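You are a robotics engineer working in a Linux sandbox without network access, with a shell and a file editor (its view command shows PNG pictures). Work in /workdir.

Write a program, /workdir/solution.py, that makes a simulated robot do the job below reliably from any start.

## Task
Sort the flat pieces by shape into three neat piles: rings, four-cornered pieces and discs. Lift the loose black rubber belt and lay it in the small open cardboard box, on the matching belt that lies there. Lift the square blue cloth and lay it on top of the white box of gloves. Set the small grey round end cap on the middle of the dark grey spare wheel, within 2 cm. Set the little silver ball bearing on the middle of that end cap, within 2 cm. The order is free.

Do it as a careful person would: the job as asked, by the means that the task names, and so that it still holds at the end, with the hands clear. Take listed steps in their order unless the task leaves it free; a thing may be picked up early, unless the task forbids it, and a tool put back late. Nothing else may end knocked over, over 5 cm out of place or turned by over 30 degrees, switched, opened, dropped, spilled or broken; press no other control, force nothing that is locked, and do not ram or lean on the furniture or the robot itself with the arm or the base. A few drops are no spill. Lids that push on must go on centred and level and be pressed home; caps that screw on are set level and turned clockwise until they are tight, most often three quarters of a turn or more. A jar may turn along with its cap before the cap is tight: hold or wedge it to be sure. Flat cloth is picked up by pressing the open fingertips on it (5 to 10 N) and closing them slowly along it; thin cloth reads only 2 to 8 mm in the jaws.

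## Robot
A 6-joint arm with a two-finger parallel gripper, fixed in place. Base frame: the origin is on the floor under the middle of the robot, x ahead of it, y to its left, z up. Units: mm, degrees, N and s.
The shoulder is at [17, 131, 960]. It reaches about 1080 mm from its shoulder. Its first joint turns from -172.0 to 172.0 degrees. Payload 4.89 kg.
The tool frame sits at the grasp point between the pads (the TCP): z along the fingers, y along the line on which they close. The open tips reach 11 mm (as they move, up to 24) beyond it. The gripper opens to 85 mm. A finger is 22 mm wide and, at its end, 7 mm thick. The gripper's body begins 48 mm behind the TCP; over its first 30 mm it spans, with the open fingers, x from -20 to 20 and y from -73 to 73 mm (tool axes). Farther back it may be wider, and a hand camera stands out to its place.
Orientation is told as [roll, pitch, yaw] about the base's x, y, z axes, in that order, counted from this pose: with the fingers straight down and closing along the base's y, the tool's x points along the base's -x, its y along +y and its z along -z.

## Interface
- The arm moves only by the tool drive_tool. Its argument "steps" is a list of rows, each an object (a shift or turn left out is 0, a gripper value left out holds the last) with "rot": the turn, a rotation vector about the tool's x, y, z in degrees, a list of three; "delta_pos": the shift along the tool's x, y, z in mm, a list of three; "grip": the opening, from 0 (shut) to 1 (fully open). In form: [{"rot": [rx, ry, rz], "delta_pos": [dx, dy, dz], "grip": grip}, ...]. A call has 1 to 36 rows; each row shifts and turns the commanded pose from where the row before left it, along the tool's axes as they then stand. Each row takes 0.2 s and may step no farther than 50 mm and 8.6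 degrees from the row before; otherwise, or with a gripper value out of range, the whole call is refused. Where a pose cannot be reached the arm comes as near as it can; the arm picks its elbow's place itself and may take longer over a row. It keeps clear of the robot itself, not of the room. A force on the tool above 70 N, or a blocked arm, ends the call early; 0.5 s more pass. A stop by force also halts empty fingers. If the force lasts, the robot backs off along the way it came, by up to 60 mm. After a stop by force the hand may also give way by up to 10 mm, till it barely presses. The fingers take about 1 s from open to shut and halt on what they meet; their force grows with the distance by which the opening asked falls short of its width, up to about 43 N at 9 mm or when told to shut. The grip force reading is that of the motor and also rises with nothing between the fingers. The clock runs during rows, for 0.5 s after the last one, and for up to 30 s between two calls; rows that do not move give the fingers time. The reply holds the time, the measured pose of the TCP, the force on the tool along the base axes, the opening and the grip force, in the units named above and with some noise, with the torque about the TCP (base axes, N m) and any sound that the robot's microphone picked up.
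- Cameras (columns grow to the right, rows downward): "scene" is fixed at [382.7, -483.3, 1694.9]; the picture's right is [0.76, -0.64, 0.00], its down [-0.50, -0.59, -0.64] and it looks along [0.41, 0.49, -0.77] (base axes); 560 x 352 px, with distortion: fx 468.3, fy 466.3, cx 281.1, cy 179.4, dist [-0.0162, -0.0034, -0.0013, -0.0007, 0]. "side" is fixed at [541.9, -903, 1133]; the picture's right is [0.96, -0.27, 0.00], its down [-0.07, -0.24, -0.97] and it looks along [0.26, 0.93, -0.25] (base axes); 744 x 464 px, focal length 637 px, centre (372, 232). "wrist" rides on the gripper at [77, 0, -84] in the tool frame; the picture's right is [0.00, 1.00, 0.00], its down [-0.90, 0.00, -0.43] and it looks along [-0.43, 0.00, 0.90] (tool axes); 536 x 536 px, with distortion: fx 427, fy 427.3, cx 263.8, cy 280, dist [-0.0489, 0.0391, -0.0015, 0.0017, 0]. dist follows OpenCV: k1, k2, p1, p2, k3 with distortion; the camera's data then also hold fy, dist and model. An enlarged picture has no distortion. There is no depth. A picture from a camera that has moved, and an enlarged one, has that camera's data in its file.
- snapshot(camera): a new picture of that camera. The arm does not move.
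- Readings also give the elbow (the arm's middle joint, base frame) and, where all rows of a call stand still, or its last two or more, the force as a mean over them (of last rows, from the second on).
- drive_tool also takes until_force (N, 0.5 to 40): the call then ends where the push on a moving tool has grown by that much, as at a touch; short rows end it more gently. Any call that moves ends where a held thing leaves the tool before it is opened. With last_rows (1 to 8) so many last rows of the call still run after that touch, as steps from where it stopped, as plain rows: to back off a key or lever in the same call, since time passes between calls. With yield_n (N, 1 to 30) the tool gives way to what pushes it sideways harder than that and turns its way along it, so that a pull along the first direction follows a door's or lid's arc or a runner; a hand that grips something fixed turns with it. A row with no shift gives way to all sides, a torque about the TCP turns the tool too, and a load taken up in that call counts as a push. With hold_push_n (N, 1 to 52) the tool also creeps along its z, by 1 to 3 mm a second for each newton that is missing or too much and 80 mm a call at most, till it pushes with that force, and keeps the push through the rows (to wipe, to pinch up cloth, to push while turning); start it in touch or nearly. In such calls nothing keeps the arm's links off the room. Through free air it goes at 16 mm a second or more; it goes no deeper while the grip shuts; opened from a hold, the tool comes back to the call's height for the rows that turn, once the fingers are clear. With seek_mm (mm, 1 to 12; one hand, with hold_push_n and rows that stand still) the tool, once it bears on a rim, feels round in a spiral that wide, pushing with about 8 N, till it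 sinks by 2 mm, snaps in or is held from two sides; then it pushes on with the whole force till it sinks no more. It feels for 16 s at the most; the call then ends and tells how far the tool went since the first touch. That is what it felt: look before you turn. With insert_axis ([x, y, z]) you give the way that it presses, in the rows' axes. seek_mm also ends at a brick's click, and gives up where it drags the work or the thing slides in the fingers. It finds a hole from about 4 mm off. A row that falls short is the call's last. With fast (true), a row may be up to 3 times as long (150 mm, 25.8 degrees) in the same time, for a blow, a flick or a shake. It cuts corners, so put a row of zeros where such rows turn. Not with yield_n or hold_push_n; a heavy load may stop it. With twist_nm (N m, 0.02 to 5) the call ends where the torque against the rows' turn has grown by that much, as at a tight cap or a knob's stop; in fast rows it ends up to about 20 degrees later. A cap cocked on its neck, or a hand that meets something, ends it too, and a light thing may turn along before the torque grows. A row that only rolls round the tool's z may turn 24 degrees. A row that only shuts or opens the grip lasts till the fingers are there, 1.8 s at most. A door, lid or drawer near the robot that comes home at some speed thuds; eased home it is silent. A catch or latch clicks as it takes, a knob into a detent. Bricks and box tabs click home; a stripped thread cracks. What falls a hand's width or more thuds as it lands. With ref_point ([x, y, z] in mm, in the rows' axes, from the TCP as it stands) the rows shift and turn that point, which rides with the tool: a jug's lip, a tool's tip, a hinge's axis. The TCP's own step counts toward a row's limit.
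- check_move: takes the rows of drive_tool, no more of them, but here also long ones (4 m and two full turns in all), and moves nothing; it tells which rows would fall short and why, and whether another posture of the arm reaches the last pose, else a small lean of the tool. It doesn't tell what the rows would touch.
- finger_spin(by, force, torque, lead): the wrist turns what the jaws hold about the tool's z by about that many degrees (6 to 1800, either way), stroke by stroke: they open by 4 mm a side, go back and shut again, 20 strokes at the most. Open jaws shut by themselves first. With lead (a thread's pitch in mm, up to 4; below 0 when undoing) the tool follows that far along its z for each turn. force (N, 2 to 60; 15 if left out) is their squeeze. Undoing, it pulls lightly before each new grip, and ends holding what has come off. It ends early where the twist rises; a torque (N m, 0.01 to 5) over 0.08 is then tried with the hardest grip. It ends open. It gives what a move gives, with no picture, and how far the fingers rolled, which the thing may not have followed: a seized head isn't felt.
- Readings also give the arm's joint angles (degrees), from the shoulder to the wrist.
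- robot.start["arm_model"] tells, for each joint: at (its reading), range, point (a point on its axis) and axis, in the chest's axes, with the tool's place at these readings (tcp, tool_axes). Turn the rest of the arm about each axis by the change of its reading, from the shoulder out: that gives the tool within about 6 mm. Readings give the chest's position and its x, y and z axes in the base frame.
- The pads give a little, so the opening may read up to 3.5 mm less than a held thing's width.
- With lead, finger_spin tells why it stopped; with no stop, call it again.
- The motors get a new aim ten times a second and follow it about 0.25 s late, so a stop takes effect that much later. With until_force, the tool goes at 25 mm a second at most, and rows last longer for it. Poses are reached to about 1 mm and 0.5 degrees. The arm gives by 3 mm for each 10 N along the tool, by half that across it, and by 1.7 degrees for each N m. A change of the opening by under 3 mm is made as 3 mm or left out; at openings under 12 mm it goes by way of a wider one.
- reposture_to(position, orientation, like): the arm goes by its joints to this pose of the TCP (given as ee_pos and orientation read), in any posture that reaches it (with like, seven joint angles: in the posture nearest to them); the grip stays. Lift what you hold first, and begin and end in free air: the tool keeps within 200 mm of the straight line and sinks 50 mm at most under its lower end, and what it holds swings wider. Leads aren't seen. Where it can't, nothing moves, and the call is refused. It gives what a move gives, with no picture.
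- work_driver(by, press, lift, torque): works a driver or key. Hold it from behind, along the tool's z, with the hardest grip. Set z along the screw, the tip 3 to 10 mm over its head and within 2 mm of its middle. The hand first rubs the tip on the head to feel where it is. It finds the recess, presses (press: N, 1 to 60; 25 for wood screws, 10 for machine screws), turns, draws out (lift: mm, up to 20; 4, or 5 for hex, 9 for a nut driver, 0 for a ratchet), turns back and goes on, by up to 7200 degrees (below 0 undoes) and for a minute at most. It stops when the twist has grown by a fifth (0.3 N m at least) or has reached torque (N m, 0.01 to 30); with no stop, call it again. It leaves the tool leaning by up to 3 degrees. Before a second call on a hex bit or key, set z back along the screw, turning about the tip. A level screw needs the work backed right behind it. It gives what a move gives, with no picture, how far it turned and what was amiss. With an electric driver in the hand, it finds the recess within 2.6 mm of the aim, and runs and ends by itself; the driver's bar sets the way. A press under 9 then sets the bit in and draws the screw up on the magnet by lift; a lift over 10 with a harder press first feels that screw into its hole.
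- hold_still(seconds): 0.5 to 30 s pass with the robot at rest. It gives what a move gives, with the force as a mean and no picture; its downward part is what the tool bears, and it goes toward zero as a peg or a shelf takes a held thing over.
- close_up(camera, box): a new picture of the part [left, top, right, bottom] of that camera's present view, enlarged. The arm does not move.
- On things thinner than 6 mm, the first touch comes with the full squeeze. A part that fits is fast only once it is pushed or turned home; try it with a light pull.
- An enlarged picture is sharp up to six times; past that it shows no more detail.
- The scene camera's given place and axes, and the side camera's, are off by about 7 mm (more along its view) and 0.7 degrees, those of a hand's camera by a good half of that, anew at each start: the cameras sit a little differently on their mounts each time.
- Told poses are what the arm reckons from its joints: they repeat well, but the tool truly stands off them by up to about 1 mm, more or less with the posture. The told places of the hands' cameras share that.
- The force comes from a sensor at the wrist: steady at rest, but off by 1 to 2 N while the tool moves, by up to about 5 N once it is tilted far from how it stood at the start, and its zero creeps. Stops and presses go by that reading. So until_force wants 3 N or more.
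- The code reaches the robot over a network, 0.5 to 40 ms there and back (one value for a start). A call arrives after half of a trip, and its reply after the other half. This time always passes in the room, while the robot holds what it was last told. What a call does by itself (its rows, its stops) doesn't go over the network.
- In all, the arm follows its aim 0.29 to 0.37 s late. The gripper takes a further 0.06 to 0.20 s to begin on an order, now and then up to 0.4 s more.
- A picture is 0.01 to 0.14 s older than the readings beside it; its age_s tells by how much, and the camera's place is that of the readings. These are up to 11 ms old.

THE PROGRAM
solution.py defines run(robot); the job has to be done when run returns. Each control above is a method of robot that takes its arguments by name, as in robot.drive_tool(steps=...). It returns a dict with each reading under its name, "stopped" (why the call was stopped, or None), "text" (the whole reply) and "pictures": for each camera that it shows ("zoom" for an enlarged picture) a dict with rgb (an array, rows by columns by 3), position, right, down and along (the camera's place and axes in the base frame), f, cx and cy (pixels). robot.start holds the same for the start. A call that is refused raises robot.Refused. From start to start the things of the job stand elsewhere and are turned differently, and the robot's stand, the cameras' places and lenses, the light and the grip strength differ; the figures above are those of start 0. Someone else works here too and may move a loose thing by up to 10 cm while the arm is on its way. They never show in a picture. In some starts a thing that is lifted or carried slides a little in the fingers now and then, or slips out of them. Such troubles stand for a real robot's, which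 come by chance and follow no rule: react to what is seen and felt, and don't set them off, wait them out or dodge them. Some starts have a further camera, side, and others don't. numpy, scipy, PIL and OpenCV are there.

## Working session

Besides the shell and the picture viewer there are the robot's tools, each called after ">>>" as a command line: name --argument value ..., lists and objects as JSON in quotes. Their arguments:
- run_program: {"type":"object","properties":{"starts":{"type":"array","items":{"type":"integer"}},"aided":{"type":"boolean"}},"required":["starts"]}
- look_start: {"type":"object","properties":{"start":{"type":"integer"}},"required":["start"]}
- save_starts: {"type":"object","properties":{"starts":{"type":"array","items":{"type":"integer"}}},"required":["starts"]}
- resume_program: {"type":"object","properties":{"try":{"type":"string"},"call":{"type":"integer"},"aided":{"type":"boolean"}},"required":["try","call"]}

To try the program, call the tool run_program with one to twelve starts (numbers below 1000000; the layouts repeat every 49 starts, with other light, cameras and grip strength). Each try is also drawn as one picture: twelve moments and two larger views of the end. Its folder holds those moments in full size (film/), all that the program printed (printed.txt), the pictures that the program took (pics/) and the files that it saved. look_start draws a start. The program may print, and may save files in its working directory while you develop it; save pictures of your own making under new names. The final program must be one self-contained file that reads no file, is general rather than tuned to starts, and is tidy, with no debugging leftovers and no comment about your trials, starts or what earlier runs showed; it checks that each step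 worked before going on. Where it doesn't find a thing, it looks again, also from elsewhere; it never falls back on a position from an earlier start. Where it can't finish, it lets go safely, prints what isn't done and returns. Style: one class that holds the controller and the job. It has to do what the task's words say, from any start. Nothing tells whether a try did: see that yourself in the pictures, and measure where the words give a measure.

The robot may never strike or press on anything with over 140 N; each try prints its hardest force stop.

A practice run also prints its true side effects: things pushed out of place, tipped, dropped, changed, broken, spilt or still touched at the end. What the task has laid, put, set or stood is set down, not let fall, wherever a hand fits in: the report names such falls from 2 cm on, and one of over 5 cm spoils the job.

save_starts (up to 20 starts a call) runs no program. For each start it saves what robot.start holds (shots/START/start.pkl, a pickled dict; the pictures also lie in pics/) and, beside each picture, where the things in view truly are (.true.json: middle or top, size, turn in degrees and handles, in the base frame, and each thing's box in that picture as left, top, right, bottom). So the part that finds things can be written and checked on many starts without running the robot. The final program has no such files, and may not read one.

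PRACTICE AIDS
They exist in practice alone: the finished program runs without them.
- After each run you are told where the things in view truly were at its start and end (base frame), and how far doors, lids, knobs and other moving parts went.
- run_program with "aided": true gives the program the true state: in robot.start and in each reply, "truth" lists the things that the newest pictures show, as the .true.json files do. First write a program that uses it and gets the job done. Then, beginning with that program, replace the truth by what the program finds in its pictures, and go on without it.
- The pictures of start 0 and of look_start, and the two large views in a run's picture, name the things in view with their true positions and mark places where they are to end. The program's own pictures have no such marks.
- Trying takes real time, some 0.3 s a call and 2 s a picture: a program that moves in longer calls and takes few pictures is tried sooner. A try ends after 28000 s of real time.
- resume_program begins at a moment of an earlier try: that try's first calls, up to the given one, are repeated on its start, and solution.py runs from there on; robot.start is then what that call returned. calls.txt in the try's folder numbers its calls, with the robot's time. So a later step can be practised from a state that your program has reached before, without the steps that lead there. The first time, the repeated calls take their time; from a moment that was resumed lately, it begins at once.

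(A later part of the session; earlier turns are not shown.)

>>> run_program --starts '[2,4,9,12,18,34]' --aided true

```text
start 2: the program ran to its end; ended at 214 s after 132 calls; force stops 0; side effects: none; picture: runs/016_start2/film.png
truly, at the start (base frame, mm): roll end cap middle [734.0, 300.0, 788.0], turned -86.0 degrees; spare wheel middle [894.0, 226.0, 791.0], turned -116.0 degrees; ball bearing middle [603.0, -38.0, 783.0], turned -28.0 degrees; new belt middle [825.0, 350.0, 786.0]; belt box middle [579.0, 337.0, 796.0], turned 31.0 degrees; microfibre cloth middle [632.0, -252.0, 783.0], its own corners [[512.0, -140.0, 783.0], [518.0, -364.0, 784.0], [745.0, -359.0, 783.0], [738.0, -135.0, 784.0]], 100% lying open; box of nitrile gloves middle [839.0, -172.0, 813.0], turned 77.0 degrees
truly, at the end (base frame, mm): roll end cap middle [892.0, 226.0, 811.0], turned -75.0 degrees; spare wheel middle [894.0, 226.0, 791.0], turned -116.0 degrees; ball bearing middle [893.0, 226.0, 822.0], turned -7.0 degrees; new belt middle [578.0, 337.0, 804.0]; belt box middle [579.0, 337.0, 796.0], turned 31.0 degrees; microfibre cloth middle [826.0, -158.0, 848.0], its own corners [[833.0, -149.0, 849.0], [730.0, -236.0, 782.0], [784.0, -143.0, 849.0], [915.0, -103.0, 849.0]], 51% lying open; box of nitrile gloves middle [839.0, -172.0, 813.0], turned 77.0 degrees; drill clutch ring middle [952.0, -406.0, 978.0], turned to 60.0 degrees (shut 0.0, open 120.0); drill chuck middle [981.0, -393.0, 978.0], turned to 0.0 degrees (shut 0.0, open 360.0); yellow direction slider middle [909.0, -426.0, 951.0], slid to 0.0 (shut -5.0, open 5.0); brown cordless drill middle [886.0, -437.0, 916.0], turned 25.0 degrees; drill trigger middle [923.0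, -420.0, 934.0], slid to -0.0 (shut 0.0, open 8.0); brown-band battery middle [905.0, -428.0, 811.0], turned 25.0 degrees; black pen torch middle [1086.0, -250.0, 791.0], turned -90.0 degrees
truly, parts that move: belt box lid turns from 0 (shut) to 150 (open) degrees: 150 at the start, 150 to 150 on the way, 150 at the end; worn bristle barrel turns from 0 (shut) to 360 (open) degrees: -0 at the start, -0 to -0 on the way, -0 at the end; white height cam turns from 0 (shut) to 180 (open) degrees: 0 at the start, 0 to 0 on the way, 0 at the end; new bristle barrel turns from 0 (shut) to 360 (open) degrees: 0 at the start, 0 to 0 on the way, 0 at the end; west vacuum wheel turns from 0 (shut) to 360 (open) degrees: -0 at the start, -0 to -0 on the way, -0 at the end; east vacuum wheel turns from 0 (shut) to 360 (open) degrees: 0 at the start, 0 to 0 on the way, 0 at the end; drill trigger slides from 0 (shut) to 8 (open) mm: -0 at the start, -0 to -0 on the way, -0 at the end; drill clutch ring turns from 0 (shut) to 120 (open) degrees: 60 at the start, 60 to 60 on the way, 60 at the end
136s set_bearing: the bearing doesn't come to rest on the cap
All four steps are done and checked.
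214s 37 pictures

start 4: the program ran to its end; ended at 194 s after 113 calls; force stops 0; side effects: none; picture: runs/016_start4/film.png
truly, at the start (base frame, mm): roll end cap middle [773.0, 291.0, 788.0], turned -24.0 degrees; spare wheel middle [961.0, 234.0, 791.0], turned -116.0 degrees; ball bearing middle [609.0, 252.0, 783.0], turned 102.0 degrees; new belt middle [925.0, 450.0, 786.0]; belt box middle [771.0, 634.0, 796.0], turned -149.0 degrees; microfibre cloth middle [732.0, -152.0, 783.0], its own corners [[612.0, -40.0, 783.0], [619.0, -264.0, 784.0], [845.0, -259.0, 783.0], [838.0, -35.0, 784.0]], 100% lying open; box of nitrile gloves middle [977.0, -90.0, 813.0], turned -171.0 degrees
truly, at the end (base frame, mm): roll end cap middle [959.0, 233.0, 811.0], turned -76.0 degrees; spare wheel middle [961.0, 234.0, 791.0], turned -116.0 degrees; ball bearing middle [960.0, 233.0, 822.0], turned 80.0 degrees; new belt middle [767.0, 628.0, 801.0]; belt box middle [770.0, 633.0, 796.0], turned -149.0 degrees; microfibre cloth middle [967.0, -55.0, 856.0], its own corners [[1098.0, -18.0, 841.0], [999.0, -83.0, 849.0], [871.0, -165.0, 848.0], [1033.0, -40.0, 849.0]], 47% lying open; box of nitrile gloves middle [977.0, -90.0, 813.0], turned -171.0 degrees; drill clutch ring middle [1052.0, -306.0, 978.0], turned to 60.0 degrees (shut 0.0, open 120.0); drill chuck middle [1081.0, -293.0, 978.0], turned to 0.0 degrees (shut 0.0, open 360.0); drill trigger middle [1023.0, -320.0, 934.0], slid to -0.0 (shut 0.0, open 8.0); brown cordless drill middle [986.0, -337.0, 916.0], turned 25.0 degrees; sole plate screw middle [1112.0, 44.0, 828.0], turned -90.0 degrees; brown-band battery middle [1005.0, -328.0, 811.0], turned 25.0 degrees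; black pen torch middle [1186.0, -150.0, 791.0], turned -90.0 degrees
truly, parts that move: belt box lid turns from 0 (shut) to 150 (open) degrees: 150 at the start, 150 to 150 on the way, 150 at the end; worn bristle barrel turns from 0 (shut) to 360 (open) degrees: -0 at the start, -0 to -0 on the way, -0 at the end; white height cam turns from 0 (shut) to 180 (open) degrees: 0 at the start, 0 to 0 on the way, 0 at the end; west vacuum wheel turns from 0 (shut) to 360 (open) degrees: -0 at the start, -0 to -0 on the way, -0 at the end; new bristle barrel turns from 0 (shut) to 360 (open) degrees: 0 at the start, 0 to 0 on the way, 0 at the end; east vacuum wheel turns from 0 (shut) to 360 (open) degrees: 0 at the start, 0 to 0 on the way, 0 at the end; grey recline pedal turns from 0 (shut) to -14 (open) degrees: 0 at the start, 0 to 0 on the way, 0 at the end; drill trigger slides from 0 (shut) to 8 (open) mm: -0 at the start, -0 to -0 on the way, -0 at the end
139s lay_cloth: the cloth slipped out of the fingers
141s search cloth
All four steps are done and checked.
194s 34 pictures

start 9: the program ran to its end; ended at 265 s after 164 calls; force stops 0; side effects: none; picture: runs/016_start9/film.png
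truly, at the start (base frame, mm): roll end cap middle [743.0, -51.0, 788.0], turned -154.0 degrees; spare wheel middle [871.0, 142.0, 791.0], turned 128.0 degrees; ball bearing middle [646.0, 186.0, 783.0], turned 163.0 degrees; new belt middle [925.0, 350.0, 786.0]; belt box middle [670.0, 310.0, 796.0], turned 146.0 degrees; microfibre cloth middle [732.0, -252.0, 783.0], its own corners [[612.0, -140.0, 783.0], [618.0, -364.0, 784.0], [845.0, -359.0, 783.0], [838.0, -135.0, 784.0]], 100% lying open; box of nitrile gloves middle [959.0, -181.0, 813.0], turned -80.0 degrees
truly, at the end (base frame, mm): roll end cap middle [869.0, 142.0, 811.0], turned -170.0 degrees; spare wheel middle [871.0, 142.0, 791.0], turned 128.0 degrees; ball bearing middle [870.0, 142.0, 822.0], turned 52.0 degrees; new belt middle [667.0, 306.0, 804.0]; belt box middle [670.0, 310.0, 796.0], turned 146.0 degrees; microfibre cloth middle [954.0, -183.0, 845.0], its own corners [[931.0, -178.0, 849.0], [882.0, -279.0, 783.0], [1057.0, -275.0, 834.0], [1006.0, -123.0, 851.0]], 68% lying open; box of nitrile gloves middle [959.0, -181.0, 813.0], turned -80.0 degrees; drill clutch ring middle [1052.0, -406.0, 978.0], turned to 60.0 degrees (shut 0.0, open 120.0); yellow direction slider middle [1009.0, -426.0, 951.0], slid to 0.0 (shut -5.0, open 5.0); drill chuck middle [1081.0, -393.0, 978.0], turned to 0.0 degrees (shut 0.0, open 360.0); brown cordless drill middle [986.0, -437.0, 916.0], turned 25.0 degrees; drill trigger middle [1023.0, -420.0, 934.0], slid to -0.0 (shut 0.0, open 8.0); sole plate screw middle [1112.0, -56.0, 828.0], turned -90.0 degrees; brown-band battery middle [1005.0, -428.0, 811.0], turned 25.0 degrees; black pen torch middle [1186.0, -250.0, 791.0], turned -90.0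 degrees
truly, parts that move: belt box lid turns from 0 (shut) to 150 (open) degrees: 150 at the start, 150 to 150 on the way, 150 at the end; worn bristle barrel turns from 0 (shut) to 360 (open) degrees: -0 at the start, -0 to -0 on the way, -0 at the end; white height cam turns from 0 (shut) to 180 (open) degrees: 0 at the start, 0 to 0 on the way, 0 at the end; west vacuum wheel turns from 0 (shut) to 360 (open) degrees: -0 at the start, -0 to -0 on the way, -0 at the end; drill clutch ring turns from 0 (shut) to 120 (open) degrees: 60 at the start, 60 to 60 on the way, 60 at the end; drill chuck turns from 0 (shut) to 360 (open) degrees: 0 at the start, 0 to 0 on the way, 0 at the end; drill trigger slides from 0 (shut) to 8 (open) mm: -0 at the start, -0 to -0 on the way, -0 at the end; yellow direction slider slides from -5 (shut) to 5 (open) mm: 0 at the start, 0 to 0 on the way, 0 at the end
100s search bearing
missing ['bearing']
missing ['bearing']
missing ['bearing']
missing ['bearing']
163s set_bearing: the bearing can't be found
171s search bearing
All four steps are done and checked.
265s 57 pictures

start 12: the program ran to its end; ended at 168 s after 98 calls; force stops 0; side effects: none; picture: runs/016_start12/film.png
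truly, at the start (base frame, mm): roll end cap middle [783.0, 468.0, 788.0], turned -108.0 degrees; spare wheel middle [876.0, 266.0, 791.0], turned 30.0 degrees; ball bearing middle [761.0, 296.0, 783.0], turned 14.0 degrees; new belt middle [875.0, 450.0, 786.0]; belt box middle [745.0, 705.0, 796.0], turned 12.0 degrees; microfibre cloth middle [682.0, -152.0, 783.0], its own corners [[562.0, -40.0, 783.0], [569.0, -264.0, 784.0], [795.0, -259.0, 783.0], [788.0, -35.0, 784.0]], 100% lying open; box of nitrile gloves middle [942.0, -114.0, 813.0], turned 8.0 degrees
truly, at the end (base frame, mm): roll end cap middle [875.0, 265.0, 811.0], turned -161.0 degrees; spare wheel middle [876.0, 266.0, 791.0], turned 30.0 degrees; ball bearing middle [876.0, 265.0, 822.0], turned 17.0 degrees; new belt middle [745.0, 706.0, 804.0]; belt box middle [745.0, 705.0, 796.0], turned 12.0 degrees; microfibre cloth middle [950.0, -120.0, 844.0], its own corners [[919.0, -141.0, 849.0], [850.0, -200.0, 793.0], [1072.0, -176.0, 809.0], [982.0, -61.0, 849.0]], 65% lying open; box of nitrile gloves middle [942.0, -114.0, 813.0], turned 8.0 degrees; drill clutch ring middle [1002.0, -306.0, 978.0], turned to 60.0 degrees (shut 0.0, open 120.0); drill chuck middle [1031.0, -293.0, 978.0], turned to 0.0 degrees (shut 0.0, open 360.0); yellow direction slider middle [959.0, -326.0, 951.0], slid to 0.0 (shut -5.0, open 5.0); drill trigger middle [973.0, -320.0, 934.0], slid to -0.0 (shut 0.0, open 8.0); brown cordless drill middle [936.0, -337.0, 916.0], turned 25.0 degrees; sole plate screw middle [1062.0, 44.0, 828.0], turned -90.0 degrees; brown-band battery middle [955.0, -328.0, 811.0], turned 25.0 degrees; black pen torch middle [1136.0, -150.0, 791.0], turned -90.0 degrees
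truly, parts that move: worn bristle barrel turns from 0 (shut) to 360 (open) degrees: -0 at the start, -0 to -0 on the way, -0 at the end; white height cam turns from 0 (shut) to 180 (open) degrees: 0 at the start, 0 to 0 on the way, 0 at the end; belt box lid turns from 0 (shut) to 150 (open) degrees: 150 at the start, 150 to 150 on the way, 150 at the end; new bristle barrel turns from 0 (shut) to 360 (open) degrees: 0 at the start, 0 to 0 on the way, 0 at the end; west vacuum wheel turns from 0 (shut) to 360 (open) degrees: -0 at the start, -0 to -0 on the way, -0 at the end; yellow direction slider slides from -5 (shut) to 5 (open) mm: 0 at the start, 0 to 0 on the way, 0 at the end; drill clutch ring turns from 0 (shut) to 120 (open) degrees: 60 at the start, 60 to 60 on the way, 60 at the end; drill chuck turns from 0 (shut) to 360 (open) degrees: 0 at the start, 0 to 0 on the way, 0 at the end
All four steps are done and checked.
168s 30 pictures

start 18: the program ran to its end; ended at 167 s after 98 calls; force stops 0; side effects: none; picture: runs/016_start18/film.png
truly, at the start (base frame, mm): roll end cap middle [840.0, 157.0, 788.0], turned 125.0 degrees; spare wheel middle [948.0, 189.0, 791.0], turned -56.0 degrees; ball bearing middle [749.0, 102.0, 783.0], turned -125.0 degrees; new belt middle [925.0, 400.0, 786.0]; belt box middle [858.0, 595.0, 796.0], turned -150.0 degrees; microfibre cloth middle [732.0, -202.0, 783.0], its own corners [[612.0, -90.0, 783.0], [618.0, -314.0, 784.0], [845.0, -309.0, 783.0], [838.0, -85.0, 784.0]], 100% lying open; box of nitrile gloves middle [1003.0, -182.0, 813.0], turned -67.0 degrees
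truly, at the end (base frame, mm): roll end cap middle [945.0, 188.0, 811.0], turned 102.0 degrees; spare wheel middle [948.0, 189.0, 791.0], turned -56.0 degrees; ball bearing middle [946.0, 188.0, 822.0], turned -128.0 degrees; new belt middle [854.0, 590.0, 802.0]; belt box middle [858.0, 595.0, 796.0], turned -150.0 degrees; microfibre cloth middle [980.0, -182.0, 847.0], its own corners [[892.0, -122.0, 793.0], [986.0, -316.0, 805.0], [924.0, -190.0, 832.0], [1041.0, -65.0, 811.0]], 52% lying open; box of nitrile gloves middle [1003.0, -182.0, 813.0], turned -67.0 degrees; drill clutch ring middle [1052.0, -356.0, 978.0], turned to 60.0 degrees (shut 0.0, open 120.0); drill chuck middle [1081.0, -343.0, 978.0], turned to 0.0 degrees (shut 0.0, open 360.0); yellow direction slider middle [1009.0, -376.0, 951.0], slid to 0.0 (shut -5.0, open 5.0); brown cordless drill middle [986.0, -387.0, 916.0], turned 25.0 degrees; drill trigger middle [1023.0, -370.0, 934.0], slid to -0.0 (shut 0.0, open 8.0); sole plate screw middle [1112.0, -6.0, 828.0], turned -90.0 degrees; brown-band battery middle [1005.0, -378.0, 811.0], turned 25.0 degrees; black pen torch middle [1186.0, -200.0, 791.0], turned -90.0 degrees
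truly, parts that move: belt box lid turns from 0 (shut) to 150 (open) degrees: 150 at the start, 149.9 to 150 on the way, 150 at the end; worn bristle barrel turns from 0 (shut) to 360 (open) degrees: -0 at the start, -0 to -0 on the way, -0 at the end; new bristle barrel turns from 0 (shut) to 360 (open) degrees: 0 at the start, 0 to 0 on the way, 0 at the end; white height cam turns from 0 (shut) to 180 (open) degrees: 0 at the start, 0 to 0 on the way, 0 at the end; west vacuum wheel turns from 0 (shut) to 360 (open) degrees: -0 at the start, -0 to -0 on the way, -0 at the end; east vacuum wheel turns from 0 (shut) to 360 (open) degrees: 0 at the start, 0 to 0 on the way, 0 at the end; yellow direction slider slides from -5 (shut) to 5 (open) mm: 0 at the start, 0 to 0 on the way, 0 at the end; drill trigger slides from 0 (shut) to 8 (open) mm: -0 at the start, -0 to -0 on the way, -0 at the end
All four steps are done and checked.
167s 30 pictures

start 34: the program ran to its end; ended at 167 s after 98 calls; force stops 0; side effects: none; picture: runs/016_start34/film.png
truly, at the start (base frame, mm): roll end cap middle [790.0, 359.0, 788.0], turned 110.0 degrees; spare wheel middle [954.0, 113.0, 791.0], turned 59.0 degrees; ball bearing middle [807.0, -12.0, 783.0], turned 53.0 degrees; new belt middle [925.0, 350.0, 786.0]; belt box middle [774.0, 560.0, 796.0], turned 163.0 degrees; microfibre cloth middle [732.0, -252.0, 783.0], its own corners [[612.0, -140.0, 783.0], [618.0, -364.0, 784.0], [845.0, -359.0, 783.0], [838.0, -135.0, 784.0]], 100% lying open; box of nitrile gloves middle [976.0, -213.0, 813.0], turned -164.0 degrees
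truly, at the end (base frame, mm): roll end cap middle [951.0, 113.0, 811.0], turned 8.0 degrees; spare wheel middle [954.0, 113.0, 791.0], turned 59.0 degrees; ball bearing middle [953.0, 113.0, 822.0], turned 61.0 degrees; new belt middle [775.0, 558.0, 804.0]; belt box middle [774.0, 560.0, 796.0], turned 163.0 degrees; microfibre cloth middle [977.0, -216.0, 843.0], its own corners [[839.0, -168.0, 837.0], [925.0, -327.0, 783.0], [963.0, -250.0, 849.0], [1021.0, -137.0, 849.0]], 66% lying open; box of nitrile gloves middle [976.0, -213.0, 813.0], turned -164.0 degrees; drill clutch ring middle [1052.0, -406.0, 978.0], turned to 60.0 degrees (shut 0.0, open 120.0); yellow direction slider middle [1009.0, -426.0, 951.0], slid to 0.0 (shut -5.0, open 5.0); drill chuck middle [1081.0, -393.0, 978.0], turned to 0.0 degrees (shut 0.0, open 360.0); brown cordless drill middle [986.0, -437.0, 916.0], turned 25.0 degrees; drill trigger middle [1023.0, -420.0, 934.0], slid to -0.0 (shut 0.0, open 8.0); sole plate screw middle [1112.0, -56.0, 828.0], turned -90.0 degrees; brown-band battery middle [1005.0, -428.0, 811.0], turned 25.0 degrees; black pen torch middle [1186.0, -250.0, 791.0], turned -90.0 degrees
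truly, parts that move: belt box lid turns from 0 (shut) to 150 (open) degrees: 150 at the start, 148.5 to 150 on the way, 148.5 at the end; worn bristle barrel turns from 0 (shut) to 360 (open) degrees: -0 at the start, -0 to -0 on the way, -0 at the end; white height cam turns from 0 (shut) to 180 (open) degrees: 0 at the start, 0 to 0 on the way, 0 at the end; new bristle barrel turns from 0 (shut) to 360 (open) degrees: 0 at the start, 0 to 0 on the way, 0 at the end; west vacuum wheel turns from 0 (shut) to 360 (open) degrees: -0 at the start, -0 to -0 on the way, -0 at the end; east vacuum wheel turns from 0 (shut) to 360 (open) degrees: 0 at the start, 0 to 0 on the way, 0 at the end; drill trigger slides from 0 (shut) to 8 (open) mm: -0 at the start, -0 to -0 on the way, -0 at the end; drill clutch ring turns from 0 (shut) to 120 (open) degrees: 60 at the start, 60 to 60 on the way, 60 at the end
All four steps are done and checked.
167s 30 pictures
```

```bash
cd /workdir; grep -n -A22 -m1 '>> set_bearing' runs/016_start2/trace.txt | tail -14 | cut -c1-170; echo; for s in 4 18; do grep -A22 -m1 '>> box_belt' runs/016_start$s/trace.txt | cut -c1-150 | sed -n '3,22p'; echo; done; grep -A14 -m1 '>> lay_cloth' runs/016_start4/trace.txt | cut -c1-190
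```

```text
77-   112.3 drive 2  -> [602.4, -38.1, 800.2, -0.4, 0.0, 0.0] w 21.1 F [0.2, 0.0, -0.6]  
78-   116.6 drive 18  -> [892.0, 226.2, 842.5, 15.3, -0.1, -0.2] w 21.1 F [0.1, 0.1, 0.4]  
79-   116.6 picture #17
80-         sight wheel [893.0, 225.3, 780.2] yaw 0 score 0.66
81-   116.6 picture #18
82-   117.8 drive 2  -> [890.2, 224.6, 832.3, 15.3, 0.3, -0.0] w 21.1 F [0.6, -0.8, 0.4]  
83-   118.8 drive 2 {'until_force': 3.5} -> [891.4, 225.4, 825.6, 14.8, -0.1, -0.2] w 21.1 F [0.2, -0.2, 0.8]  
84-   121.0 drive 8 {'until_force': 3.5} -> [890.7, 225.2, 814.7, 15.4, -0.3, 0.3] w 21.1 F [0.3, -0.7, 2.4]  
85-   122.3 drive 3  -> [890.7, 225.0, 841.8, 14.8, 0.3, 0.0] w 21.1 F [1.1, 0.4, 0.3]  
86-   123.1 drive 1  -> [890.3, 225.0, 842.5, 15.4, -0.2, -0.2] w 21.1 F [0.9, 0.4, 0.1]  
87-   123.1 picture #19
88-         sight wheel [893.5, 225.8, 780.2] yaw 0 score 0.67
89-   123.1 picture #20
90-   124.3 drive 2  -> [890.3, 225.3, 832.3, 14.8, 0.3, 0.0] w 21.1 F [0.5, -0.1, 1.0]  

    44.1 picture #8
         sight belt box [768.5, 633.3, 780.3] yaw 302 score 0.82
    47.7 drive 8  -> [945.6, 404.3, 869.4, 29.9, 19.7, -0.2] w 25.6 F [1.1, 0.4, 0.1]  
    47.7 picture #9
         sight belt [921.1, 449.9, 780.3] yaw 0 score 0.99
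    49.9 drive 2  -> [947.6, 402.9, 818.9, 29.8, 20.0, 0.3] w 25.6 F [0.6, 0.5, 0.8]  
    51.8 drive 6 {'until_force': 3.5} -> [948.5, 403.8, 792.4, 30.3, 20.3, 0.0] w 25.6 F [0.6, 0.9, 0.3]  
    54.1 drive 12 {'until_force': 3.5} -> [948.6, 403.4, 782.6, 29.8, 20.3, 0.0] w 25.6 F [0.2, 0.3, 1.2] stopped in row 9: the force on the tool chan
    54.9 drive 1  -> [947.4, 403.4, 783.5, 29.9, 19.6, -0.2] w 25.6 F [0.7, 0.7, 0.4]  
    56.3 drive 1  -> [947.5, 403.5, 784.4, 30.4, 19.6, -0.2] w 1.4 F [0.7, 0.6, 0.4]  
    57.3 drive 2  -> [947.2, 403.5, 798.8, 30.4, 19.6, -0.2] w 1.4 F [0.3, 0.4, -0.5]  
    62.2 drive 21  -> [765.0, 616.0, 910.9, -13.2, 20.0, 0.3] w 1.4 F [-0.1, 0.3, 0.1]  
    62.2 picture #10
         sight belt box [768.4, 632.5, 780.3] yaw 302 score 0.77
    63.6 drive 3  -> [764.3, 614.3, 856.2, -12.9, 20.0, -0.2] w 1.4 F [-0.3, 0.2, 0.1]  
    66.3 drive 8 {'until_force': 8} -> [757.0, 585.6, 816.4, -12.9, 20.0, -0.2] w 1.4 F [0.1, 0.7, 0.2]  
    67.3 drive 2 {'until_force': 3.5} -> [757.1, 580.3, 809.1, -13.3, 19.9, 0.3] w 1.4 F [0.1, 0.7, 0.2]  
    69.6 drive 7 {'until_force': 3.5} -> [756.0, 580.7, 801.3, -12.9, 20.1, -0.1] w 1.4 F [0.3, -0.4, 1.2] stopped in row 7: the force on the tool cha
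    70.6 drive 1  -> [756.1, 580.7, 801.3, -12.9, 20.1, -0.1] w 10.8 F [0.1, 0.5, 0.3]  
    71.8 drive 3  -> [755.8, 580.3, 845.6, -12.9, 20.1, -0.1] w 10.8 F [-0.1, 0.4, -0.2]  

    43.8 picture #8
         sight belt box [858.4, 594.4, 779.8] yaw 300 score 0.77
    46.5 drive 7  -> [952.7, 353.0, 868.3, 30.0, 20.3, 0.2] w 26.0 F [1.0, -0.8, 1.4]  
    46.5 picture #9
         sight belt [923.8, 399.1, 779.8] yaw 0 score 0.97
    48.0 drive 2  -> [951.1, 353.0, 818.0, 30.2, 20.0, -0.2] w 26.0 F [1.0, -0.9, 0.7]  
    49.9 drive 6 {'until_force': 3.5} -> [950.2, 352.6, 792.1, 30.2, 20.0, -0.2] w 26.0 F [1.0, -1.1, 0.8]  
    52.4 drive 12 {'until_force': 3.5} -> [950.2, 352.5, 783.0, 30.2, 20.0, -0.1] w 26.0 F [1.0, -0.9, 1.5] stopped in row 10: the force on the tool c
    53.3 drive 1  -> [950.3, 352.7, 783.8, 29.5, 20.4, 0.2] w 26.0 F [0.7, -1.3, 1.0]  
    54.7 drive 1  -> [950.2, 352.7, 784.1, 29.5, 20.0, 0.6] w 1.6 F [1.1, -0.9, 1.0]  
    56.2 drive 4  -> [965.6, 326.7, 799.3, 29.5, 20.0, 0.6] w 1.6 F [0.7, -0.6, 0.7]  
    61.1 drive 21  -> [853.4, 577.2, 909.3, -14.9, 26.2, 5.3] w 1.6 F [1.0, -0.6, 0.3]  
    61.1 picture #10
         sight belt box [858.8, 593.0, 779.8] yaw 300 score 0.71
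    62.7 drive 3  -> [854.1, 575.2, 855.1, -15.0, 24.3, 4.1] w 1.6 F [0.8, -1.2, 0.4]  
    65.3 drive 8 {'until_force': 8} -> [846.0, 546.1, 814.9, -15.1, 19.8, -0.0] w 1.6 F [0.6, -0.7, 0.0]  
    66.3 drive 2 {'until_force': 3.5} -> [844.9, 541.4, 809.2, -15.0, 20.2, 0.1] w 1.6 F [0.0, -0.3, 1.2]  
    68.8 drive 8 {'until_force': 3.5} -> [845.1, 540.9, 801.5, -15.0, 20.3, 0.0] w 1.6 F [0.7, -0.7, 0.8] stopped in row 8: the force on the tool chan
    70.2 drive 1  -> [845.0, 541.0, 801.4, -15.0, 19.8, 0.0] w 10.8 F [0.5, -0.2, 0.1]  
    71.5 drive 3  -> [844.9, 541.1, 846.4, -15.0, 19.8, 0.1] w 10.8 F [0.4, -0.7, -0.1]  

>> lay_cloth
   124.3 drive 13  -> [651.0, -132.3, 1062.2, -12.7, -0.4, 0.0] w 85.3 F [-0.1, 0.3, -0.3]  
   124.3 picture #21
         sight cloth [730.7, -150.9, 780.3] yaw 1 score 0.99
   127.0 drive 10  -> [645.2, -72.0, 814.3, 47.2, -0.1, -0.2] w 28.4 F [-0.1, 0.5, -0.1]  
   129.7 drive 12 {'until_force': 5} -> [644.6, -72.0, 782.8, 47.2, -0.0, -0.2] w 28.4 F [-0.3, 0.5, 2.1] stopped in row 11: the force on the tool changed by as much as was asked; the comman
   133.9 drive 10 {'hold_push_n': 7} -> [645.1, -72.0, 782.6, 47.4, 0.2, -0.0] w 1.4 F [-0.7, 0.2, 7.5]  
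   137.1 drive 13  -> [730.2, -149.4, 1108.6, 47.0, -0.4, -0.1] w 1.4 F [-0.5, 0.4, -0.8]  
   138.8 drive 20  -> [730.9, -125.5, 1120.2, 6.1, -0.1, 3.4] w 0.0 F [0.0, 0.3, -0.3] stopped in row 6: the held thing left the tool; the commanded pose is now the measured one 
!! lay_cloth the cloth slipped out of the fingers
>> let_go
   140.0 drive 1  -> [730.8, -125.5, 1120.2, 6.0, -0.1, 3.4] w 11.9 F [0.0, 0.2, -0.3]  
   141.2 drive 3  -> [730.9, -125.4, 1165.5, 6.0, -0.1, 3.4] w 11.9 F [-0.1, 0.7, -0.6]  
>> lay_cloth
search cloth
```

```bash
cd /workdir; python dev/rp.py 016_start4:10,11 016_start18:10,11 016_start12:10,11 016_start9:10,11 016_start2:10,11 016_start2:36 016_start4:33 016_start9:56 016_start12:29 016_start18:29
```

```text
(no output)
```

View /workdir/v/m1.png

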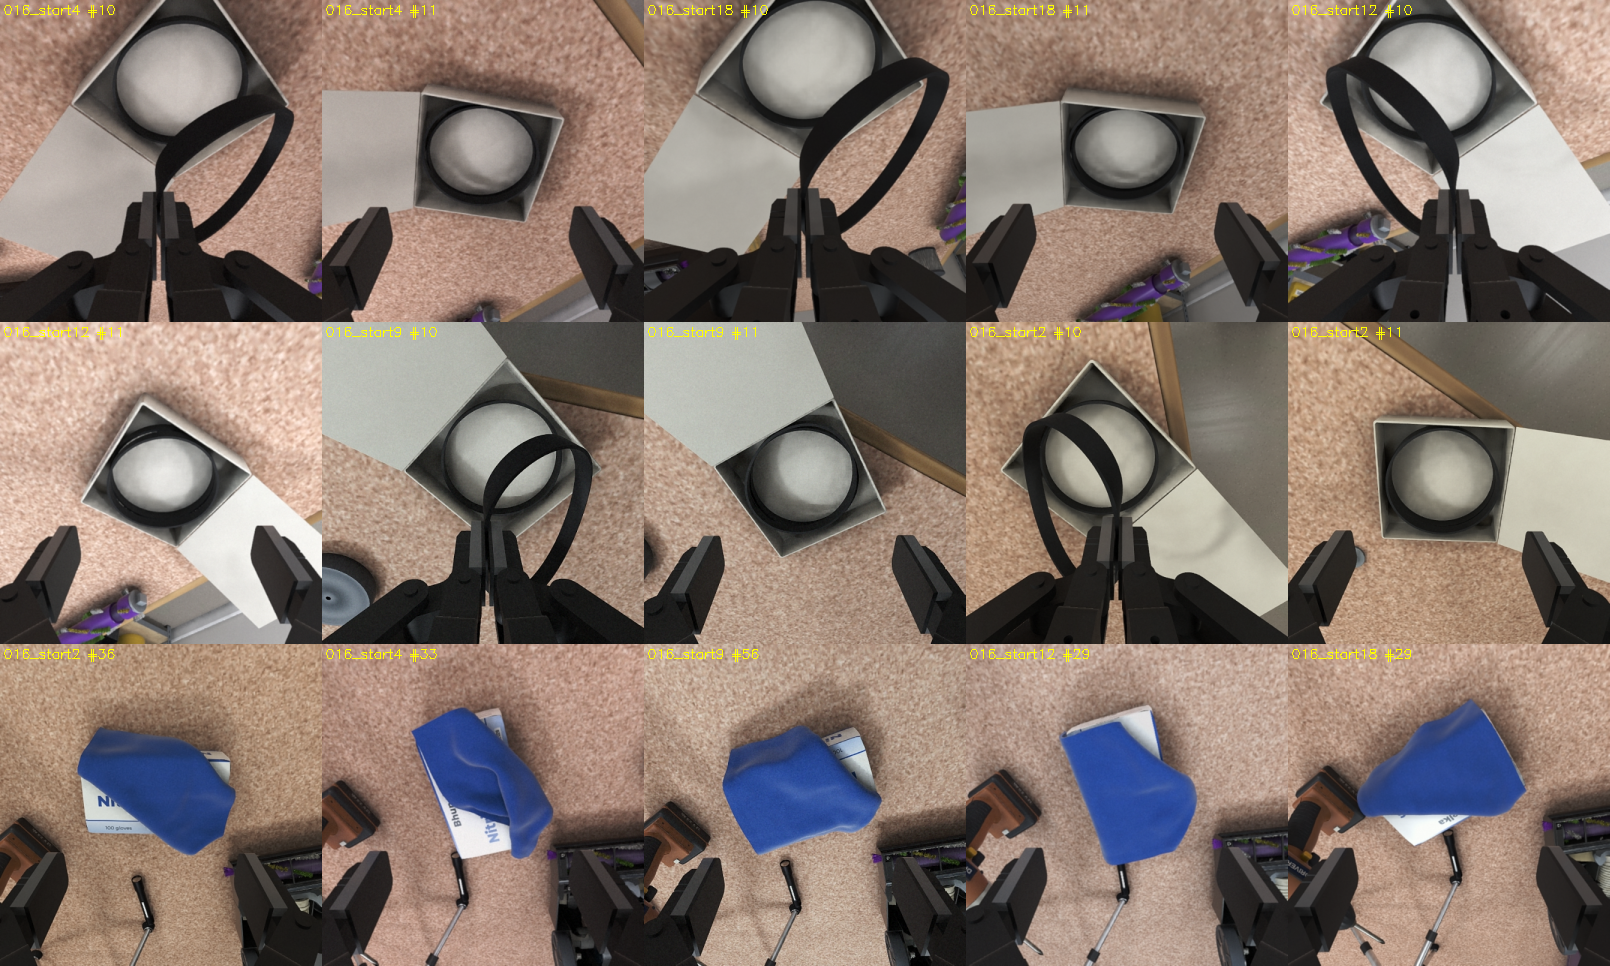

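```bash
cd /workdir; grep -A1 hold_push runs/01[56]*/trace.txt | grep hold_push | cut -c1-140; awk '/^search bearing/{n++} n==2' runs/016_start9/trace.txt | head -48 | cut -c1-150; echo; grep -A14 -m1 '>> set_cap' runs/016_start34/trace.txt | cut -c1-140;  grep -A20 -m1 '>> box_belt' runs/016_start34/trace.txt | tail -10 | cut -c1-140
```

```text
runs/015_start1/trace.txt:   153.1 drive 10 {'hold_push_n': 7} -> [810.9, -121.0, 784.0, -43.5, 0.3, 0.0] w 4.0 F [-0.8, 1.2, 6.6]  
runs/016_start12/trace.txt:   133.3 drive 10 {'hold_push_n': 7} -> [758.3, -71.4, 782.8, -42.6, 0.2, -0.0] w 4.4 F [0.7, 0.9, 7.5]  
runs/016_start18/trace.txt:   132.7 drive 10 {'hold_push_n': 7} -> [809.2, -119.0, 782.8, -42.7, -0.1, 0.1] w 3.6 F [1.4, 0.2, 8.0]  
runs/016_start2/trace.txt:   182.1 drive 10 {'hold_push_n': 7} -> [707.9, -169.4, 782.8, -42.4, 0.1, 0.2] w 4.0 F [-0.6, 1.4, 7.1]  
runs/016_start34/trace.txt:   132.1 drive 10 {'hold_push_n': 7} -> [809.1, -171.1, 782.8, -43.2, 0.3, 0.2] w 3.6 F [-0.3, 0.2, 6.9]  
runs/016_start4/trace.txt:   133.9 drive 10 {'hold_push_n': 7} -> [645.1, -72.0, 782.6, 47.4, 0.2, -0.0] w 1.4 F [-0.7, 0.2, 7.5]  
runs/016_start4/trace.txt:   157.9 drive 10 {'hold_push_n': 7} -> [736.7, -76.6, 792.3, -0.1, 0.1, 0.0] w 7.9 F [-1.0, -2.4, 6.7]  
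runs/016_start9/trace.txt:   232.8 drive 10 {'hold_push_n': 7} -> [808.3, -169.5, 782.7, -42.9, 0.1, 0.0] w 3.7 F [0.7, -0.1, 7.4]  
search bearing
   172.4 drive 3  -> [587.2, 167.7, 1011.0, 17.7, 0.0, 0.0] w 85.1 F [-0.3, 0.4, -0.2]  
   172.4 picture #41
         sight bearing [693.5, 241.7, 780.3] yaw 0 score 0.11
   175.3 drive 10  -> [644.1, 113.2, 950.4, 87.7, 10.0, -0.2] w 85.1 F [-0.7, 1.2, -0.8]  
   175.3 picture #42
         sight bearing [645.9, 185.6, 780.3] yaw 0 score 0.63
   178.6 drive 11  -> [675.4, 134.9, 822.5, 119.5, 42.2, 0.2] w 35.9 F [-0.5, 3.4, -2.3]  
   179.5 drive 1  -> [675.1, 134.3, 822.6, 120.1, 41.8, -0.2] w 35.9 F [-0.5, 3.3, -1.8]  
   181.4 drive 6 {'until_force': 3.5} -> [675.2, 134.0, 795.6, 120.2, 41.8, -0.2] w 35.9 F [-0.5, 3.2, -1.6]  
   183.9 drive 12 {'until_force': 3.5} -> [675.3, 134.7, 786.1, 120.1, 42.1, 0.2] w 35.9 F [-0.5, 3.2, -1.6] stopped in row 10: the force on the tool 
   184.8 drive 1  -> [674.5, 135.1, 788.6, 120.0, 42.1, 0.2] w 35.9 F [-0.4, 2.9, -2.4]  
   188.1 drive 13 {'until_force': 4} -> [643.1, 190.5, 787.0, 120.2, 41.7, -0.2] w 35.9 F [-0.5, 2.6, -2.3]  
   189.3 drive 1  -> [643.1, 190.5, 787.2, 120.2, 41.7, -0.2] w 22.9 F [-0.5, 2.9, -1.6]  
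   192.2 drive 11  -> [675.0, 134.7, 787.1, 120.1, 42.1, 0.2] w 22.9 F [-0.8, 3.8, -2.0]  
   193.5 drive 1  -> [675.1, 134.6, 787.1, 120.1, 42.1, 0.2] w 35.5 F [-0.9, 3.4, -2.5]  
   194.8 drive 3  -> [674.5, 134.8, 832.6, 120.1, 42.0, 0.2] w 35.5 F [-0.8, 2.7, -3.3]  
   197.7 drive 10  -> [678.7, 129.6, 819.8, 119.9, 0.1, 0.2] w 35.5 F [-0.5, 0.0, 0.9]  
   197.7 picture #43
         sight bearing [677.4, 129.8, 780.3] yaw 0 score 0.87
   198.9 drive 1  -> [677.2, 129.8, 815.5, 119.9, 0.1, 0.2] w 35.5 F [0.1, 0.1, 0.2]  
   200.8 drive 6 {'until_force': 3.5} -> [677.2, 129.8, 788.9, 119.9, -0.2, -0.1] w 35.5 F [-0.2, 0.2, 0.4]  
   203.3 drive 13 {'until_force': 3.5} -> [677.5, 129.7, 778.4, 119.9, -0.2, -0.1] w 35.5 F [0.1, -0.3, 0.8] stopped in row 10: the force on the tool 
   204.2 drive 1  -> [677.3, 129.9, 780.0, 120.4, 0.5, -0.1] w 35.5 F [-0.2, 0.1, 0.3]  
   205.7 drive 1  -> [677.3, 129.8, 780.2, 120.4, 0.5, -0.1] w 22.9 F [-0.1, 0.2, 0.8]  
   206.8 drive 2  -> [677.5, 129.8, 800.0, 120.4, 0.5, -0.1] w 22.9 F [-0.5, -0.1, -0.2]  
   211.5 drive 20  -> [869.2, 142.0, 843.3, 9.7, 0.5, -0.2] w 22.9 F [-0.3, 0.3, 0.4]  
   211.5 picture #44
         sight wheel [870.5, 142.5, 780.3] yaw 0 score 0.69
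   211.5 picture #45
   212.8 drive 2  -> [870.0, 142.0, 832.3, 10.2, 0.6, 0.1] w 22.9 F [-0.7, -0.3, 0.3]  
   213.9 drive 2 {'until_force': 3.5} -> [869.9, 143.1, 826.5, 10.2, 0.6, 0.1] w 22.9 F [-0.4, -0.1, 0.3]  
   216.3 drive 9 {'until_force': 3.5} -> [870.3, 141.9, 818.4, 9.8, 0.5, -0.2] w 22.9 F [-0.6, -0.2, 1.1] stopped in row 9: the force on the tool chan
   217.6 drive 1  -> [870.3, 141.9, 818.4, 9.8, 0.5, -0.2] w 36.6 F [-0.4, -0.3, 0.3]  
   218.9 drive 3  -> [869.9, 142.0, 863.4, 9.8, 0.5, -0.2] w 36.6 F [-0.2, 0.4, -0.4]  
>> check_bearing
   220.4 drive 1  -> [857.6, 140.5, 890.0, 9.8, -0.2, 0.2] w 85.1 F [0.0, 0.1, -0.3]  
   220.4 picture #46
         sight wheel [869.2, 142.3, 780.3] yaw 0 score 1.00
   220.4 picture #47
>> lay_cloth
   223.7 drive 12  -> [654.9, -224.6, 1060.0, -20.6, 0.2, 0.1] w 85.1 F [-0.1, 0.1, 0.1]  
   223.7 picture #48
         sight cloth [730.7, -251.7, 780.3] yaw 1 score 0.99
   226.1 drive 8  -> [806.6, -168.4, 814.1, -42.5, 0.0, -0.2] w 27.8 F [0.0, 0.1, 0.2]  
   228.7 drive 11 {'until_force': 5} -> [807.8, -169.7, 783.1, -43.0, 0.1, -0.2] w 27.8 F [-0.3, -0.1, 2.0] stopped in row 10: the force on the tool c
   232.8 drive 10 {'hold_push_n': 7} -> [808.3, -169.5, 782.7, -42.9, 0.1, 0.0] w 3.7 F [0.7, -0.1, 7.4]  
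   236.1 drive 13  -> [730.0, -252.2, 1107.2, -42.5, -0.2, -0.1] w 3.7 F [-0.3, 0.4, -0.7]  

>> set_cap
    75.3 drive 12  -> [792.8, 359.3, 821.5, 112.0, 4.1, -0.1] w 47.3 F [0.6, -0.2, -0.1]  
    75.3 picture #12
         sight cap [789.4, 360.4, 780.1] yaw 20 score 0.96
    76.5 drive 1  -> [788.8, 360.3, 817.0, 110.4, 8.0, 0.1] w 47.3 F [0.8, 0.7, 0.1]  
    78.4 drive 6 {'until_force': 3.5} -> [788.9, 360.4, 789.3, 109.9, 8.0, 0.1] w 47.3 F [0.7, 0.1, 0.3]  
    81.1 drive 13 {'until_force': 3.5} -> [789.8, 360.8, 778.6, 109.9, 8.0, 0.1] w 47.3 F [0.3, 0.0, 0.5] stopped in row 11: the force on th
    81.9 drive 1  -> [789.6, 359.4, 785.9, 109.9, 8.0, -0.5] w 47.3 F [0.6, 0.2, -0.8]  
    83.6 drive 1  -> [789.6, 359.4, 785.8, 109.9, 8.0, -0.5] w 13.9 F [0.8, -0.1, 0.5]  
    84.6 drive 2  -> [789.2, 359.6, 805.6, 109.9, 8.0, -0.4] w 13.9 F [1.1, 0.1, -0.2]  
    89.3 drive 20  -> [951.6, 112.5, 834.2, 7.3, 8.2, 0.0] w 13.9 F [-0.2, 0.1, 0.1]  
    89.3 picture #13
         sight wheel [952.8, 113.6, 780.1] yaw 0 score 0.79
    90.4 drive 2  -> [952.0, 114.2, 822.4, 7.4, 7.7, -0.2] w 13.9 F [0.2, 0.0, 0.3]  
    91.4 drive 2 {'until_force': 3.5} -> [951.4, 112.5, 817.7, 6.8, 8.2, -0.0] w 13.9 F [0.3, 0.2, 0.7]  
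    54.8 drive 1  -> [877.0, 377.0, 781.0, 59.8, -0.2, 0.1] w 1.5 F [0.2, -0.1, -0.2]  
    55.8 drive 2  -> [877.1, 377.1, 795.6, 59.8, -0.3, 0.1] w 1.5 F [0.6, -0.1, -0.2]  
    59.3 drive 14  -> [757.3, 551.7, 907.0, 119.2, 0.3, -1.3] w 1.5 F [0.0, -0.2, 0.0]  
    59.3 picture #10
         sight belt box [773.7, 561.3, 780.1] yaw 254 score 0.62
    60.8 drive 3  -> [757.3, 552.0, 851.8, 118.7, 0.0, -0.3] w 1.5 F [0.1, 0.3, 0.0]  
    63.4 drive 8 {'until_force': 8} -> [731.3, 537.6, 812.6, 119.0, -0.5, 0.3] w 1.5 F [0.6, 0.2, 0.2]  
    64.5 drive 2 {'until_force': 3.5} -> [726.9, 535.2, 804.7, 119.0, 0.5, 0.1] w 1.5 F [0.8, 0.2, 0.1]  
    66.5 drive 7 {'until_force': 3.5} -> [727.2, 535.2, 798.3, 119.1, -0.1, 0.1] w 1.5 F [0.3, 0.5, 1.2] stopped in row 7: the force on the 
    67.8 drive 1  -> [727.2, 535.2, 798.3, 119.1, -0.1, 0.1] w 10.9 F [0.1, -0.1, 0.7]  
```

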